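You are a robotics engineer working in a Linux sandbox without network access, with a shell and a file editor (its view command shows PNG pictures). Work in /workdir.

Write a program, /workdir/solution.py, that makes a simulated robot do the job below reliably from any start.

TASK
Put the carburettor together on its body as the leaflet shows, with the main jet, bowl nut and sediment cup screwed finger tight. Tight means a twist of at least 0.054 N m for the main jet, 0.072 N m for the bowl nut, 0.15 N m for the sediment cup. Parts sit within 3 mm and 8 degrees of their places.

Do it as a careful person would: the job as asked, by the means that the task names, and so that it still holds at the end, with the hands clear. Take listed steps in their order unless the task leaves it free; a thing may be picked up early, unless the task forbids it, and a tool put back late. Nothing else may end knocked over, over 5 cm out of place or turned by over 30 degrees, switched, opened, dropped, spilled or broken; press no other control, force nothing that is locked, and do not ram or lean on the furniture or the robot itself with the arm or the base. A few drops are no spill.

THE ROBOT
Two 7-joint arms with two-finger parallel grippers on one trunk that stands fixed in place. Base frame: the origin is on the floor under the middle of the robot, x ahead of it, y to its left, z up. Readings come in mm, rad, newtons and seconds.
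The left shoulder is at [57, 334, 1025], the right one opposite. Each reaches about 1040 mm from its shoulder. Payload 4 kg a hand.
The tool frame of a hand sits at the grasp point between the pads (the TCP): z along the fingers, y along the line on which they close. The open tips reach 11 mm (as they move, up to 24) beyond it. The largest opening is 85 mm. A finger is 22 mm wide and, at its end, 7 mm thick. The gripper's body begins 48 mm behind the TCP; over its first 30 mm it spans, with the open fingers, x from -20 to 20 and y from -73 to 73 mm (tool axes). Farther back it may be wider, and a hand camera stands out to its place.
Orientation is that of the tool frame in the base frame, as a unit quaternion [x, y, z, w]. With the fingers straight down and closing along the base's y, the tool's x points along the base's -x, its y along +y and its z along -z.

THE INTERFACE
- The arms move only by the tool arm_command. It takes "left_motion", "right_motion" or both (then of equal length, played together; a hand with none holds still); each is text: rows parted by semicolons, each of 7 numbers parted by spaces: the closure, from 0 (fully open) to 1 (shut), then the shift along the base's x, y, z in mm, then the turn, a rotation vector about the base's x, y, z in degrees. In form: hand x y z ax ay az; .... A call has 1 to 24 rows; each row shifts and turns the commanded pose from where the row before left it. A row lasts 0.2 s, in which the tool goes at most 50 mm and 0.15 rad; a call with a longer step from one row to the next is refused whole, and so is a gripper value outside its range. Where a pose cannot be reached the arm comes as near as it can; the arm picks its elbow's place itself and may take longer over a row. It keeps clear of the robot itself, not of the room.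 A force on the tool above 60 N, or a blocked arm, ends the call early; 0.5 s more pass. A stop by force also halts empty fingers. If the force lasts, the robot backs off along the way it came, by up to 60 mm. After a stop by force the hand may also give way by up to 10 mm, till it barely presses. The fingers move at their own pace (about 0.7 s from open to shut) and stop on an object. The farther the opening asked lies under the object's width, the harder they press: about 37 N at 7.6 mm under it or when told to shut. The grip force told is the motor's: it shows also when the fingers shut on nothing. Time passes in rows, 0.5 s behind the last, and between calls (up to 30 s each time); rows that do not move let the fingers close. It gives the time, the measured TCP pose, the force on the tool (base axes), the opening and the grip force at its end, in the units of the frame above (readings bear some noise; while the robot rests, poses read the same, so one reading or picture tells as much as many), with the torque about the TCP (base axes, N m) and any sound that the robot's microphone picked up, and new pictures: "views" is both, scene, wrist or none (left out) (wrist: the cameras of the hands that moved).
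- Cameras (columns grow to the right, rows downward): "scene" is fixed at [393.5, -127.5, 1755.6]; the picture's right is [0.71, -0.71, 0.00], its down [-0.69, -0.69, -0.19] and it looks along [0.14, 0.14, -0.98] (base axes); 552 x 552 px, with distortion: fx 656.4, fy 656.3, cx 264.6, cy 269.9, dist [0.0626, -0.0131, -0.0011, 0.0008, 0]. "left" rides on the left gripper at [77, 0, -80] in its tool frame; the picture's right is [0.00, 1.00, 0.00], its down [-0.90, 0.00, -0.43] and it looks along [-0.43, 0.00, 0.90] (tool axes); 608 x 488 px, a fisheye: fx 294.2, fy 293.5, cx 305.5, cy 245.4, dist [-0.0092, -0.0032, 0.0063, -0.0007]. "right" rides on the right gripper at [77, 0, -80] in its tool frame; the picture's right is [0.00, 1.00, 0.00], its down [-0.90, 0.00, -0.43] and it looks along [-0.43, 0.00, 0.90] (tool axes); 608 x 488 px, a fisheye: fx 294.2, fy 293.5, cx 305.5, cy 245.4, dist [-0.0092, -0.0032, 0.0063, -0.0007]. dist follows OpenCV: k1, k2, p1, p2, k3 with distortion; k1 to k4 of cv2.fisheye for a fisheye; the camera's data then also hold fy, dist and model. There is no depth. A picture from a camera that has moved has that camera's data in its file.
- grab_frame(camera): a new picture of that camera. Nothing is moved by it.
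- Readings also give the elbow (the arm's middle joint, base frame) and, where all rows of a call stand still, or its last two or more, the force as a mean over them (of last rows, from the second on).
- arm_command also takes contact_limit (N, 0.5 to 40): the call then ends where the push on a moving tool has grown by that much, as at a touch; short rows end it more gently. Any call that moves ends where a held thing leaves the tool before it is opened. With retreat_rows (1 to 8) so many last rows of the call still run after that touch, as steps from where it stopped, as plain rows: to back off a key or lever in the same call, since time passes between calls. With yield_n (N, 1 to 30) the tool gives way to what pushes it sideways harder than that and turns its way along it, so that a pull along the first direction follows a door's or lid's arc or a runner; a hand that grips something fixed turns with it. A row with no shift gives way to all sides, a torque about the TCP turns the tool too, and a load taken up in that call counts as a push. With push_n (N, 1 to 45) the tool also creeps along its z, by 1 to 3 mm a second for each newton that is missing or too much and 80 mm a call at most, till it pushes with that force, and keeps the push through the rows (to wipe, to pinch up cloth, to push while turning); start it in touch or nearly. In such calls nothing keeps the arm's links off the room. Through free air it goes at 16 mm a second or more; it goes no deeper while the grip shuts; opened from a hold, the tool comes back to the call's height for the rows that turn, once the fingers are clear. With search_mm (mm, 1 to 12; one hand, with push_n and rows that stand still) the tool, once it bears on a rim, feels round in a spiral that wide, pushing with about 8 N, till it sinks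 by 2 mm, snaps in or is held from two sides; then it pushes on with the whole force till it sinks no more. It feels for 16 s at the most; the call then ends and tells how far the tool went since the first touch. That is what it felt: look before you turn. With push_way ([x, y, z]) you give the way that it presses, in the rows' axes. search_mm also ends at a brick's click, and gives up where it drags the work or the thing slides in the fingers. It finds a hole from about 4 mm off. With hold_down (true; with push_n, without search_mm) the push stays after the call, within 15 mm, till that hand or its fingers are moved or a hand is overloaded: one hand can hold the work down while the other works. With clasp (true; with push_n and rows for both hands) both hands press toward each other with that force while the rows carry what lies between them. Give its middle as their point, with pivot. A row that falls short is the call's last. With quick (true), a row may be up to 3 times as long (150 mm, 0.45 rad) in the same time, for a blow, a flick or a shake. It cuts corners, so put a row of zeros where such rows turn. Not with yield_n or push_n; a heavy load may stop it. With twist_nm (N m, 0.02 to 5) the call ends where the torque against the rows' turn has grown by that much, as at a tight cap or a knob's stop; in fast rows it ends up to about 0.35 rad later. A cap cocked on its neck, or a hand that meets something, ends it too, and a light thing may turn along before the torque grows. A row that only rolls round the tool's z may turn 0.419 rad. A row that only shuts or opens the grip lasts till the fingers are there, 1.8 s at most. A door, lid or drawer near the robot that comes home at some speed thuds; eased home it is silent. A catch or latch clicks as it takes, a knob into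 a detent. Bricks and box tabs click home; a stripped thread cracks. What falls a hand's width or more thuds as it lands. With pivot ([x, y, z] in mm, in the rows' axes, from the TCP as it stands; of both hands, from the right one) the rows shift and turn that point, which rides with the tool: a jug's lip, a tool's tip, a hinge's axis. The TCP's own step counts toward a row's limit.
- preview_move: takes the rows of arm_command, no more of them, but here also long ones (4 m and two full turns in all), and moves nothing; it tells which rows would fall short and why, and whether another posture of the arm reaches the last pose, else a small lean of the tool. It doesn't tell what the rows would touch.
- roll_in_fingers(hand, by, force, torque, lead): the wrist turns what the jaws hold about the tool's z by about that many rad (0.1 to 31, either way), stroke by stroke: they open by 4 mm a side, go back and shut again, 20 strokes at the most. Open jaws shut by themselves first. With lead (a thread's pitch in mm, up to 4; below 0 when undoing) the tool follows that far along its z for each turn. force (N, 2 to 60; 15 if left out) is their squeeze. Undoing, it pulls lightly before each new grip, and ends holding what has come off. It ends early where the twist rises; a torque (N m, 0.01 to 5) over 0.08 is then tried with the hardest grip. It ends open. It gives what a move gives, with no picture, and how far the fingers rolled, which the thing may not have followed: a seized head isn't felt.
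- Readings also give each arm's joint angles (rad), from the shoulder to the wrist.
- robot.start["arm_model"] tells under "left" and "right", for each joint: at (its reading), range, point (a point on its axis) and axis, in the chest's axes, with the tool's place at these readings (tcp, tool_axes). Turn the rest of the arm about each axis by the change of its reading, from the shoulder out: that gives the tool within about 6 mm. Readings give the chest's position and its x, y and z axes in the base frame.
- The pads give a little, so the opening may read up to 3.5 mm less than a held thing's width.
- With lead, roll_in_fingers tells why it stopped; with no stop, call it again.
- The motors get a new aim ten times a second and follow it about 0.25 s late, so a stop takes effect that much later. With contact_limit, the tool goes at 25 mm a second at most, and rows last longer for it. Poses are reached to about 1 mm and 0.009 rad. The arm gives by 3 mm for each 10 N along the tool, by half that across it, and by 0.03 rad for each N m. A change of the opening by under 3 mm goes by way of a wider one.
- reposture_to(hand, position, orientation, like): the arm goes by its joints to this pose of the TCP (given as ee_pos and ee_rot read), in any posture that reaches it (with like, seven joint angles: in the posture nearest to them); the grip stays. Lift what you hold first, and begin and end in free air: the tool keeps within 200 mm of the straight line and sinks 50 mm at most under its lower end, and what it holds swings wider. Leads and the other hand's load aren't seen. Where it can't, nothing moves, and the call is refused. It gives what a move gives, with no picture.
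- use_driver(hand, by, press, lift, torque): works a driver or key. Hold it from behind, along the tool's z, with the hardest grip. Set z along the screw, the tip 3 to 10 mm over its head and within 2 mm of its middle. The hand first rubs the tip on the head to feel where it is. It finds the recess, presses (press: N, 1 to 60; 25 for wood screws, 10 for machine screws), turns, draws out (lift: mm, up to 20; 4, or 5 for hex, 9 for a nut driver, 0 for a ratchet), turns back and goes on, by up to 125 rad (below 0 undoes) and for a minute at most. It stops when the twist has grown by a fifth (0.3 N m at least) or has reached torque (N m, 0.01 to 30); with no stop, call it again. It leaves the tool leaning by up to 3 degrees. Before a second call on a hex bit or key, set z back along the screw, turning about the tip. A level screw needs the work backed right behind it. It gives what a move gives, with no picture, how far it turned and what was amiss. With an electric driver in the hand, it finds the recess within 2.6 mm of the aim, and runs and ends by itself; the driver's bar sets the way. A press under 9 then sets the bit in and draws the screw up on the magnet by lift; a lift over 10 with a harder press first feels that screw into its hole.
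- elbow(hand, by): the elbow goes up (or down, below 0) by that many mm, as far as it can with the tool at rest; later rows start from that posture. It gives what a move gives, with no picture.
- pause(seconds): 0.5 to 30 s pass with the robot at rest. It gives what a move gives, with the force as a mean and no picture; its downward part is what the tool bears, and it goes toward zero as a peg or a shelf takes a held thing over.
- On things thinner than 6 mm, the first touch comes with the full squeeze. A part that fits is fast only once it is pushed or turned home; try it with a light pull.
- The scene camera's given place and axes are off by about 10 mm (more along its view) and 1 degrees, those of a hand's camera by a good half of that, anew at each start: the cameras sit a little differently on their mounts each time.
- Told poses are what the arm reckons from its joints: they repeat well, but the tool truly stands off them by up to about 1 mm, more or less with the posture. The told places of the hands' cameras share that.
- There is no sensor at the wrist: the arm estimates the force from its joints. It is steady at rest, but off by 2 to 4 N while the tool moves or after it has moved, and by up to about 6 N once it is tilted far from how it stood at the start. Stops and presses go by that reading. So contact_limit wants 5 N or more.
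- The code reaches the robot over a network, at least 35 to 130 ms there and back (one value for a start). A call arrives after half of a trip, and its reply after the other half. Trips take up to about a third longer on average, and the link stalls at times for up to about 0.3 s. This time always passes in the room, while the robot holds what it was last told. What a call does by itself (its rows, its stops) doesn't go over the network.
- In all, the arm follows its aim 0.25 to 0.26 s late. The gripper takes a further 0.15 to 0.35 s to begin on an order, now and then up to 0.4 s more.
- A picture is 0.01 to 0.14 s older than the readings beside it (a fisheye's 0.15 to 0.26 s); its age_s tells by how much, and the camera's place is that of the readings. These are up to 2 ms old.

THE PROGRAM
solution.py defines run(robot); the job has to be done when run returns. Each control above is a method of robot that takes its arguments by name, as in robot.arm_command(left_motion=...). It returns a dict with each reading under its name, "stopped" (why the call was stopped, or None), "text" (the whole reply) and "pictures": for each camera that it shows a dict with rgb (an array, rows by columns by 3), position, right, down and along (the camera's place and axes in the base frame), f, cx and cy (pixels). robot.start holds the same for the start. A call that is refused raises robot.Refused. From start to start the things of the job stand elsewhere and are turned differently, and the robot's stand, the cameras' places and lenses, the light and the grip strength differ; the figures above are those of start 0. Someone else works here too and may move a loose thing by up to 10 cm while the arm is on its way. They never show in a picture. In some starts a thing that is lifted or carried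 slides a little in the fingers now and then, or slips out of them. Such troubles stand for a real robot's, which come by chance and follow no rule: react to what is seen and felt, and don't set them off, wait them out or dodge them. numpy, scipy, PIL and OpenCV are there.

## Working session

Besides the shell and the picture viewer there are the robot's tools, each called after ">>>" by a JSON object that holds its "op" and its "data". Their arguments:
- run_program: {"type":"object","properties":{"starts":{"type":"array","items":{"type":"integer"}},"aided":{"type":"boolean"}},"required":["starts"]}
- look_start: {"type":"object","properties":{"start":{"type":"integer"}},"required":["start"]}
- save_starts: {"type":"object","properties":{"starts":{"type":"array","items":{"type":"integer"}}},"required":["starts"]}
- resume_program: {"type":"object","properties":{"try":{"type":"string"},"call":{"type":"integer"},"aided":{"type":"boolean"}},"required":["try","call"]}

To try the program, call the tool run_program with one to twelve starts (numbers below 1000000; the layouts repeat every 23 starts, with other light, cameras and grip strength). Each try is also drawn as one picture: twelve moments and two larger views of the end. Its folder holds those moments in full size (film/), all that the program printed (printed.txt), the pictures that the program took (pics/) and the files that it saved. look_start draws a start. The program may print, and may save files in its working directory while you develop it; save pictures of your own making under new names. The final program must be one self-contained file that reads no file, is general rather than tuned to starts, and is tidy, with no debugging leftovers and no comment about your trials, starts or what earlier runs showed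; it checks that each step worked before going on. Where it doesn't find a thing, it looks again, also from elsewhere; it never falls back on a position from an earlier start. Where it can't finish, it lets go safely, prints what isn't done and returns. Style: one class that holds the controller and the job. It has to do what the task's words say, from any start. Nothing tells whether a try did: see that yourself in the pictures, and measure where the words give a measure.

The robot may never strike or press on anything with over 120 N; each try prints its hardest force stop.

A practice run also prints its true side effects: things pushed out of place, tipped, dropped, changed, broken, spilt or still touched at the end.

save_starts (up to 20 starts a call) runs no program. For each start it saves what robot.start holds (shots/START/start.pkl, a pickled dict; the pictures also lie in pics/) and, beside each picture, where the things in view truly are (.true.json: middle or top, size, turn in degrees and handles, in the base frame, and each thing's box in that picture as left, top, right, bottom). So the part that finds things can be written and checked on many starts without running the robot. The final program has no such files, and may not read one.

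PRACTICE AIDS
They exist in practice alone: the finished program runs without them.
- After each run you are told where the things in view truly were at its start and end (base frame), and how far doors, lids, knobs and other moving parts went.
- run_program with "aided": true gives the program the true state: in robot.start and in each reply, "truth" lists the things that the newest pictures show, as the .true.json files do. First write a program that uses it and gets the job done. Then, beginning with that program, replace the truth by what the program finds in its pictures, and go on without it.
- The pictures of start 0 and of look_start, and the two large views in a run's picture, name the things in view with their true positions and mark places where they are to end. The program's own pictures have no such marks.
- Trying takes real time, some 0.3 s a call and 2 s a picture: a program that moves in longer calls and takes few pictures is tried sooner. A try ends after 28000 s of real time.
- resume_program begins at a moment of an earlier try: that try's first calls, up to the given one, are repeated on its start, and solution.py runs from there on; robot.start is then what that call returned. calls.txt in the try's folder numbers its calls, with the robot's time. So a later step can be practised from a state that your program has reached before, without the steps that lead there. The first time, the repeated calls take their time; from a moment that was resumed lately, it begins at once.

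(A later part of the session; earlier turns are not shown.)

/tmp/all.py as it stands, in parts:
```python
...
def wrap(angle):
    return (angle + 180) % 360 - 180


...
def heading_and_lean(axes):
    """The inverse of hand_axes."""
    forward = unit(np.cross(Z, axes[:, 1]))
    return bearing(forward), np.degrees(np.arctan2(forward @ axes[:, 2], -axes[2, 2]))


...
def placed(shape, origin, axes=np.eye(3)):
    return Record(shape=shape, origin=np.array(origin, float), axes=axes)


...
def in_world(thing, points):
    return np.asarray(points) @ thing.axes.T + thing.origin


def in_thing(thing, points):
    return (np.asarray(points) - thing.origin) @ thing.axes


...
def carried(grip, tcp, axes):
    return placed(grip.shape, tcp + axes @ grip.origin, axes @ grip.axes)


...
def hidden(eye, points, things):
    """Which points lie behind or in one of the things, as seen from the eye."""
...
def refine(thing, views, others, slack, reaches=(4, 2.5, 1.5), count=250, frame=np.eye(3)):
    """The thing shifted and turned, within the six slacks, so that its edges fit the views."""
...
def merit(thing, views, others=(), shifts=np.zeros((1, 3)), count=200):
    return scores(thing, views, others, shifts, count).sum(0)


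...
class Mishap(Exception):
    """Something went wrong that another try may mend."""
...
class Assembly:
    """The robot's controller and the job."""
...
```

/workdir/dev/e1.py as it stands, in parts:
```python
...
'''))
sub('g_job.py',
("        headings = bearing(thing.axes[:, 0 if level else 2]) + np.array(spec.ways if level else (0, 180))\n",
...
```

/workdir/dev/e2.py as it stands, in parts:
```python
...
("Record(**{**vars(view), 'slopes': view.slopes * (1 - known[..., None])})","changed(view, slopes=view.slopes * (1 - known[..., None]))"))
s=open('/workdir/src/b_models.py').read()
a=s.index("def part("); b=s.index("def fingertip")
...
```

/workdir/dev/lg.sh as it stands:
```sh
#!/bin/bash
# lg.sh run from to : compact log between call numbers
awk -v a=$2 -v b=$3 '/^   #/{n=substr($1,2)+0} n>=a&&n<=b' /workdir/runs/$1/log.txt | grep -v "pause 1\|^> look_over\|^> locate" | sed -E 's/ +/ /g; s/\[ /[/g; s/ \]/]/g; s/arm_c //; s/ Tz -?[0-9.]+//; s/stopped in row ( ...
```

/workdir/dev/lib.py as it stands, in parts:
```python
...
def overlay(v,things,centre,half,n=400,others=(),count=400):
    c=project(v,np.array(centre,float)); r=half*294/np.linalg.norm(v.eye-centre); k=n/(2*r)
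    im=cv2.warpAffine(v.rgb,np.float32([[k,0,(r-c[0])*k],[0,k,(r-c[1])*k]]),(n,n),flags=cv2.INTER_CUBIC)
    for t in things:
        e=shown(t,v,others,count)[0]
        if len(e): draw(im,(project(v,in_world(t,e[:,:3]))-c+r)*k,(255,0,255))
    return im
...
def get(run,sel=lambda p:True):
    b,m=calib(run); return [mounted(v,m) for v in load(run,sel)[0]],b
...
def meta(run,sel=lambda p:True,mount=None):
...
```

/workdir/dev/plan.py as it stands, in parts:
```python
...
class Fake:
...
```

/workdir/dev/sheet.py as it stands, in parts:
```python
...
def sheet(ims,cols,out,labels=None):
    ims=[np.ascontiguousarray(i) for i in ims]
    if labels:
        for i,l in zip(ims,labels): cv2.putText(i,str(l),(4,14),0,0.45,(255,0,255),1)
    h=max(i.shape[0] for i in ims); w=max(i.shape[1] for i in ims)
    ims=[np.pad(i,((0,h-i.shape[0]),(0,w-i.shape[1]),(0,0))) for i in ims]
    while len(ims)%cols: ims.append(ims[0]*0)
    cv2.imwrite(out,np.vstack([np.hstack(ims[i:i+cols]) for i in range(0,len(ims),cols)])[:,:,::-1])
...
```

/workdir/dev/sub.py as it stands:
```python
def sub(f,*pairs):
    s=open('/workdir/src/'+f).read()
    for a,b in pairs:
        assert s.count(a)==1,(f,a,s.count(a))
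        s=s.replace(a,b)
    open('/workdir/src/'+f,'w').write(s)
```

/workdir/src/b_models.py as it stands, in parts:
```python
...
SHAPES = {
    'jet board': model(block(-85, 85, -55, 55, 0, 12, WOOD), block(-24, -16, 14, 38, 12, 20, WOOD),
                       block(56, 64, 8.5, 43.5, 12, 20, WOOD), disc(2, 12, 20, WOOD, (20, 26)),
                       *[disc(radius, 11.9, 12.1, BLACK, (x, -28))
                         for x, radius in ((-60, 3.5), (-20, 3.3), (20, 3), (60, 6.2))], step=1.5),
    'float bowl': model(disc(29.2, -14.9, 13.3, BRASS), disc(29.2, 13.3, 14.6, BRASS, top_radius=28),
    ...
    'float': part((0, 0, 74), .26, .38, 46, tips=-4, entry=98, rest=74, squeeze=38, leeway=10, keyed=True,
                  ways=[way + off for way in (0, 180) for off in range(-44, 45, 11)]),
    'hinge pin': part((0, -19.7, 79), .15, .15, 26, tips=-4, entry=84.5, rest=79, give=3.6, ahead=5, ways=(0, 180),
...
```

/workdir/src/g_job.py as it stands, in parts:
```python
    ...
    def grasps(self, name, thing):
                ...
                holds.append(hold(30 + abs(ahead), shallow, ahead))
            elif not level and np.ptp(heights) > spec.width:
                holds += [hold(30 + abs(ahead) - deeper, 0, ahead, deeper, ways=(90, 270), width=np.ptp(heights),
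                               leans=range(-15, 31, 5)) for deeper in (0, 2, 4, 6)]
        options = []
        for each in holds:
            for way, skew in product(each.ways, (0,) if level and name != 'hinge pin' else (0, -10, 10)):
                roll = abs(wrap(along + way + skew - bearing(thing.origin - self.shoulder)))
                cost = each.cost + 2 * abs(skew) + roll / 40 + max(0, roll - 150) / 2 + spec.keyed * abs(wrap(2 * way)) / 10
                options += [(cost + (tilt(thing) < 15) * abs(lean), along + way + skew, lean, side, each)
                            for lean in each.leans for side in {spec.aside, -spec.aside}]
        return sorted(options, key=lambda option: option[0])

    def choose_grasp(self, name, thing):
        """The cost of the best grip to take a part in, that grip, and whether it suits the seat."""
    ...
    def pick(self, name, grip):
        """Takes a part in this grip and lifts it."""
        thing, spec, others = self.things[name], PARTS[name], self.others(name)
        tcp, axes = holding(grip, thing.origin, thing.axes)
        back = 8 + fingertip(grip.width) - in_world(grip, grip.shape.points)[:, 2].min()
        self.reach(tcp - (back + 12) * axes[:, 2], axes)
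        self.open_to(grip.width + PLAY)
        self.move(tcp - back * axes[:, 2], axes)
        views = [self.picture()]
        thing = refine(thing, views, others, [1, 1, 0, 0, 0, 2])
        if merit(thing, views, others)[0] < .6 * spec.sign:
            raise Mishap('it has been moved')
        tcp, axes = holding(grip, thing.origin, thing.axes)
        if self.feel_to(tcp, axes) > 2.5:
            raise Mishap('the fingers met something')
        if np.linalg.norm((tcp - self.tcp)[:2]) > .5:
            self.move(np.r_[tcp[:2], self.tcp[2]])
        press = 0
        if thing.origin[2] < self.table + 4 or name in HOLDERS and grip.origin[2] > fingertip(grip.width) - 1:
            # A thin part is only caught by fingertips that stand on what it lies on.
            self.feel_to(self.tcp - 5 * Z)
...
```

View /workdir/v/a.png

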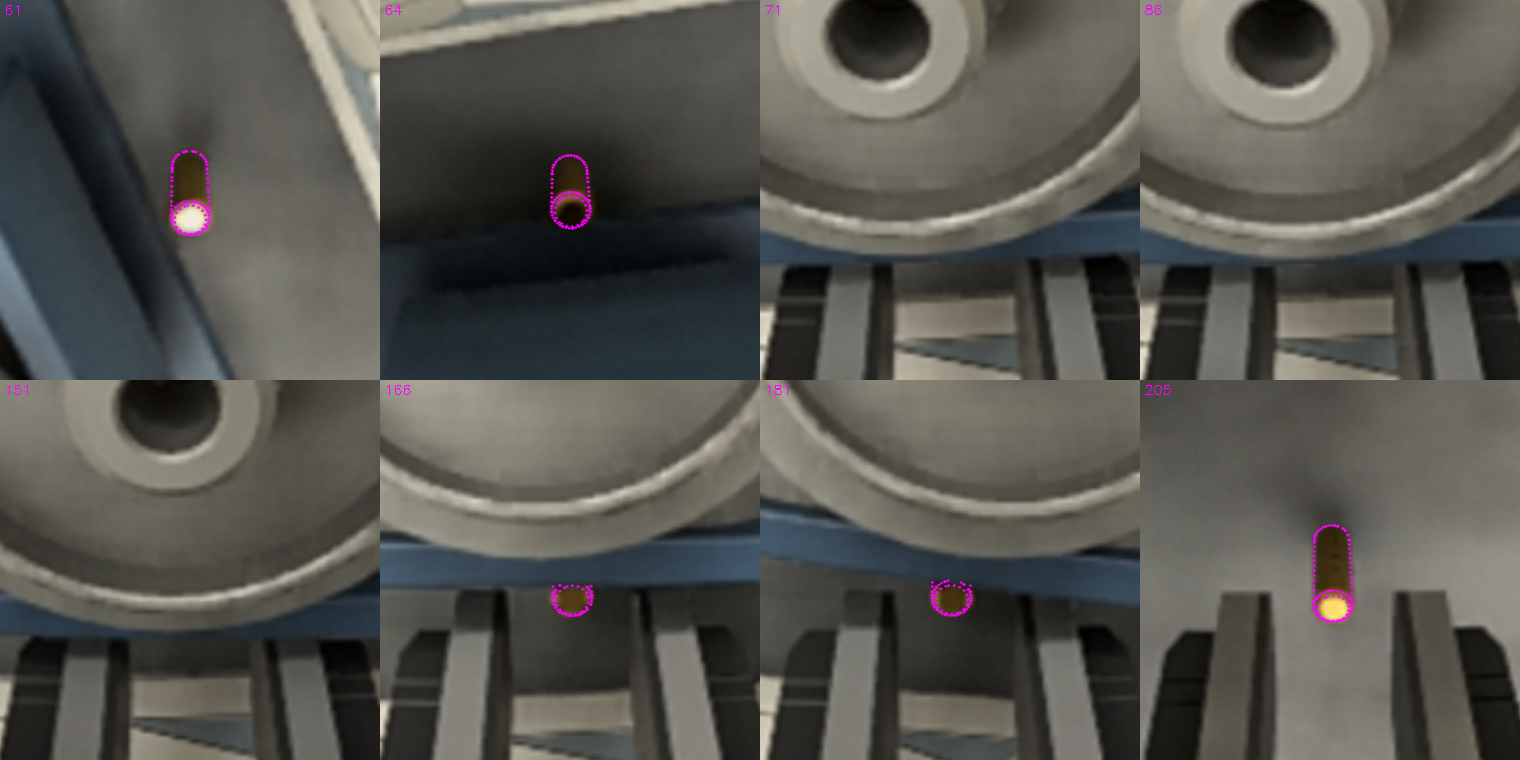

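```bash
cd /workdir/dev; cat > e.py <<'EOF'
from sub import sub
sub('g_job.py',
("""        thing = refine(thing, views, others, [1, 1, 0, 0, 0, 2])
        if merit(thing, views, others)[0] < .6 * spec.sign:
            raise Mishap('it has been moved')
""","""        if hidden(views[0].eye, in_world(thing, thing.shape.points), others).mean() < .4:
            thing = refine(thing, views, others, [1, 1, 0, 0, 0, 2])
            if merit(thing, views, others)[0] < .6 * spec.sign:
                raise Mishap('it has been moved')
"""),
("""                cost = each.cost + 2 * abs(skew) + roll / 40 + max(0, roll - 150) / 2 + spec.keyed * abs(wrap(2 * way)) / 10
""","""                off_key = spec.keyed * abs(wrap(2 * way)) / 2
                cost = each.cost + 2 * abs(skew) + roll / 40 + max(0, roll - 150) / 2 + off_key / 5 + 60 * (off_key > 45)
"""))
sub('b_models.py',("for off in range(-44, 45, 11)]","for off in range(-88, 89, 11)]"))
EOF
python3 e.py; cat > t1.py <<'EOF'
from lib import *
import plan
V=meta('046_start71'); v=V[-1]
s=Assembly(plan.Fake(2)); s.things=v.things; s.table=s.things['body'].origin[2]
t=s.things['float']; c,g,d=s.choose_grasp('float',t); print(c,d,heading_and_lean(g.axes.T),g.origin)
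for r in glob.glob('/workdir/runs/046_*'):
    o=[]
    for v in meta(os.path.basename(r),lambda p:p['stack'].endswith('fetch') and p.get('held') is None):
        n=v.p['part']
        if n in v.things:
            h=hidden(v.eye,in_world(v.things[n],v.things[n].shape.points),[x for k,x in v.things.items() if k!=n]).mean()
            if h>.05: o.append('%s %.2f'%(n,h))
    print(r[-7:],o)
V=meta('046_start78',lambda p:p['part']=='hinge pin' and 'insert' in p['stack'])
ims=[]
for v in V[:3]+V[-2:]:
    b=v.things['body']; n=carried(placed(SHAPES['hinge pin'],*v.p['grip']),v.p['P'],v.p['R'])
    print(v.n,v.p['grip'][0],in_thing(b,n.origin),in_thing(b,refine(b,[v],[n]+[x for k,x in v.things.items() if k!='body'],[1,1,0,0,0,0],count=900).origin))
    ims.append(overlay(v,[n],n.origin,25,310,count=60))
V=meta('046_start78',lambda p:p['part'] in('float','hinge pin') and 'seated' in p['stack'])
for v in V[:4]: ims.append(overlay(v,[],in_world(b,[0,-15,78]),25,310))
sheet(ims,5,'/workdir/v/a.png',list(range(len(ims))))
EOF
python3 t1.py; cd ..; dev/lg.sh 046_start78 280 312 | cut -c1-150
```

```text
150.3686054827323 False (np.float64(-92.00000000000001), np.float64(-24.99999999997806)) [ 1.98  0.   17.8 ]
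start73 []
start75 ['emulsion tube 1.00', 'emulsion tube 1.00', 'emulsion tube 1.00', 'emulsion tube 0.72', 'emulsion tube 0.68']
start82 ['emulsion tube 0.82']
start80 ['hinge pin 0.05']
start84 ['main jet 0.11']
start71 []
start72 []
start85 ['hinge pin 0.05']
start78 []
start89 ['hinge pin 0.05']
start69 []
286 [ 5.96  0.   19.95] [ -0.02 -17.17 106.7 ] [-0.07  0.05  0.  ]
289 [ 5.06 -0.   19.95] [ -0.82 -20.69  92.37] [-0.15  0.05  0.  ]
298 [ 4.48 -0.   19.95] [ -0.36 -20.    86.42] [-0.14  0.    0.  ]
370 [ 3.61  0.   23.46] [ -0.46 -19.9  106.48] [-0.18  0.04  0.  ]
373 [ 4.45 -0.   23.46] [  0.53 -18.61  92.78] [-0.22  0.09  0.  ]
 #280 567 4 [366.1 -282.1 781.8] [-16.7 -0.1] F [0.9 -1.4 -0.6] g 26.0 34.0 
 #281 568 3 [365.9 -282. 799.7] [-16.7 -0.1] F [0.4 -1.5 -0.8] g 26.0 34.9 
= see_grip [3.97 0. 19.94] [-0. 0.] merit 0.26 hinge pin at [369.68 -283.06 779.85] tilt 0
> insert hinge pin
 #284 573 13 [481.7 -404.2 866.4] [-3.7 0.1] F [1.1 -2.4 0.1] g 26.0 34.5 
= see_grip [5.96 0. 19.95] [-0. -0.] merit 0.42 hinge pin at [488.08 -404.61 846.86] tilt 0
 #287 576 8 cl [479.4 -404.2 852.] [4.9 -0.2] F [0.9 -0.5 -0.4] g 26.0 35.5 
= see_grip [5.06 -0. 19.95] [-0.1 0.] merit 0.31 hinge pin at [484.56 -403.81 832.53] tilt 0
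 #290 579 4 cl [480. -405.3 845.7] [-0.9 0.2] F [1.2 -2.1 0.1] g 26.0 34.8 
 #291 580 1 [480.9 -404.5 845.6] [-0.9 0.2] F [0.9 -1.3 -1.3] g 26.0 34.4 
 #292 580 1 [480.2 -403.8 846.] [-0.9 -0.9] F [2. -1.3 0.2] g 26.0 34.9 
 #293 581 1 [480.5 -404.4 846.1] [-1. 0.6] F [0.7 -1.9 -0.8] g 26.0 34.2 
 #294 582 1 [480.8 -404.1 845.8] [-1. 0.2] F [1.5 -1.2 -1.3] g 26.0 35.0 
 #295 583 5 cl [480.7 -404.1 843.4] [-1. 0.2] F [0.1 -1.6 0.6] g 26.0 35.0 STOP4 the force on the tool change
= bears hinge pin 83.3 short 4.3
 #296 584 1 [480.8 -404.1 846.7] [-1. 0.2] F [0.1 -0.8 0.] g 26.0 34.3 
= see_grip [4.48 -0. 19.95] [-0. 0.] merit 0.32 hinge pin at [485.25 -404.26 826.57] tilt 0
 #299 586 1 cl [481. -404.2 846.5] [-6. -0.1] F [0.2 -2.4 -0.8] g 26.0 35.1 
 #300 587 1 [479.9 -403.6 846.] [-6. -0.9] F [1.4 -1.8 -0.9] g 26.0 34.7 
 #301 588 1 [480.5 -403.9 845.7] [-6. 1.1] F [0.6 -2. -0.6] g 26.0 34.7 
 #302 589 5 cl [480.5 -403.7 843.7] [-6. 1.1] F [0.9 -0.3 -0.2] g 26.0 35.0 STOP4 the force on the tool change
= bears hinge pin 83.7 short 4.7
 #303 590 1 [480.4 -403.7 847.2] [-6. 1.1] F [1.6 -2. -0.8] g 26.0 35.1 
= see_grip [4.71 -0. 19.95] [-0. 0.] merit 0.28 hinge pin at [485.43 -404.51 826.64] tilt 1
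 #306 592 1 cl [481.6 -404.4 846.1] [-6. 0.2] F [0.9 -0.2 -0.2] g 26.0 34.9 
 #307 594 5 cl [481.5 -404.3 843.6] [-6. 0.2] F [-1. -1.7 0.9] g 26.0 35.0 STOP4 the force on the tool change
= bears hinge pin 83.5 short 4.5
 #308 594 1 [481.5 -404.3 847.2] [-6. 0.3] F [1.6 -0.9 -0.6] g 26.0 35.1 
= see_grip [4.55 -0. 19.95] [-0. 0.] merit 0.31 hinge pin at [485.9 -404.64 826.97] tilt 0
 #311 596 1 cl [481.4 -404.2 845.6] [-7. -0.1] F [0.8 -1.6 -0.7] g 26.0 35.2 
 #312 597 1 [481.1 -404. 846.1] [-7.3 -1.3] F [1.4 -1.2 -0.5] g 26.0 34.6 
```

View /workdir/v/a.png

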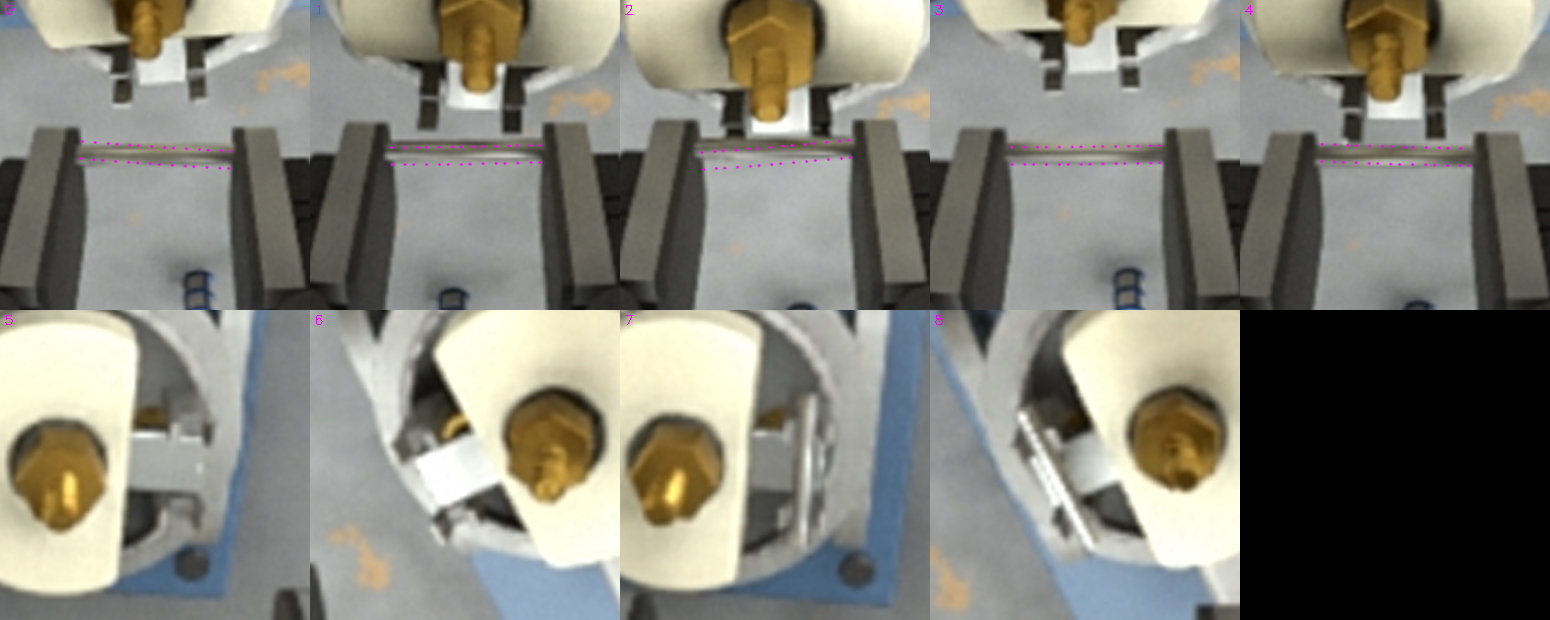

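```bash
cd /workdir; ls; wc -l src/*; cat build.sh; ls runs | tail -30
```

```text
__pycache__
build.sh
dev
old
pics
runs
shots
solution.py
src
start0
v
  212 src/a_geometry.py
  151 src/b_models.py
  289 src/c_vision.py
   50 src/d_head.py
  206 src/e_motion.py
  234 src/f_finding.py
  483 src/g_job.py
 1625 total
#!/bin/bash
# build.sh [resume-run part-name] ; STOP=part ; FINAL=1
cd /workdir; cat src/[a-g]_*.py > solution.py
[ -n "$FINAL" ] && exit
sed -i 's/^\( *\)if worth > max(PARTS\[name\].proof, stuck/\1self.report(name, worth, stuck, seat, views)\n&/' solution.py
R=None; [ -n "$1" ] && R="'/workdir/runs/$1/ck_${2// /_}.pkl'" && grep "CHECKPOINT $2 [0-9]" runs/$1/log.txt
echo "RESUME=$R; STOP='$STOP'" >> solution.py; cat dev/harness.py >> solution.py; [ -n "$EXTRA" ] && cat $EXTRA >> solution.py; python3 -m py_compile solution.py
045_start60
045_start61
045_start62
046_start69
046_start71
046_start72
046_start73
046_start75
046_start78
046_start80
046_start82
046_start84
046_start85
046_start89
047_start69
048_start69
049_start69
050_start69
051_start69
052_start69
053_start69
054_start69
055_start69
056_start69
057_start69
058_start69
059_start69
060_start69
061_start69
062_start69
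```

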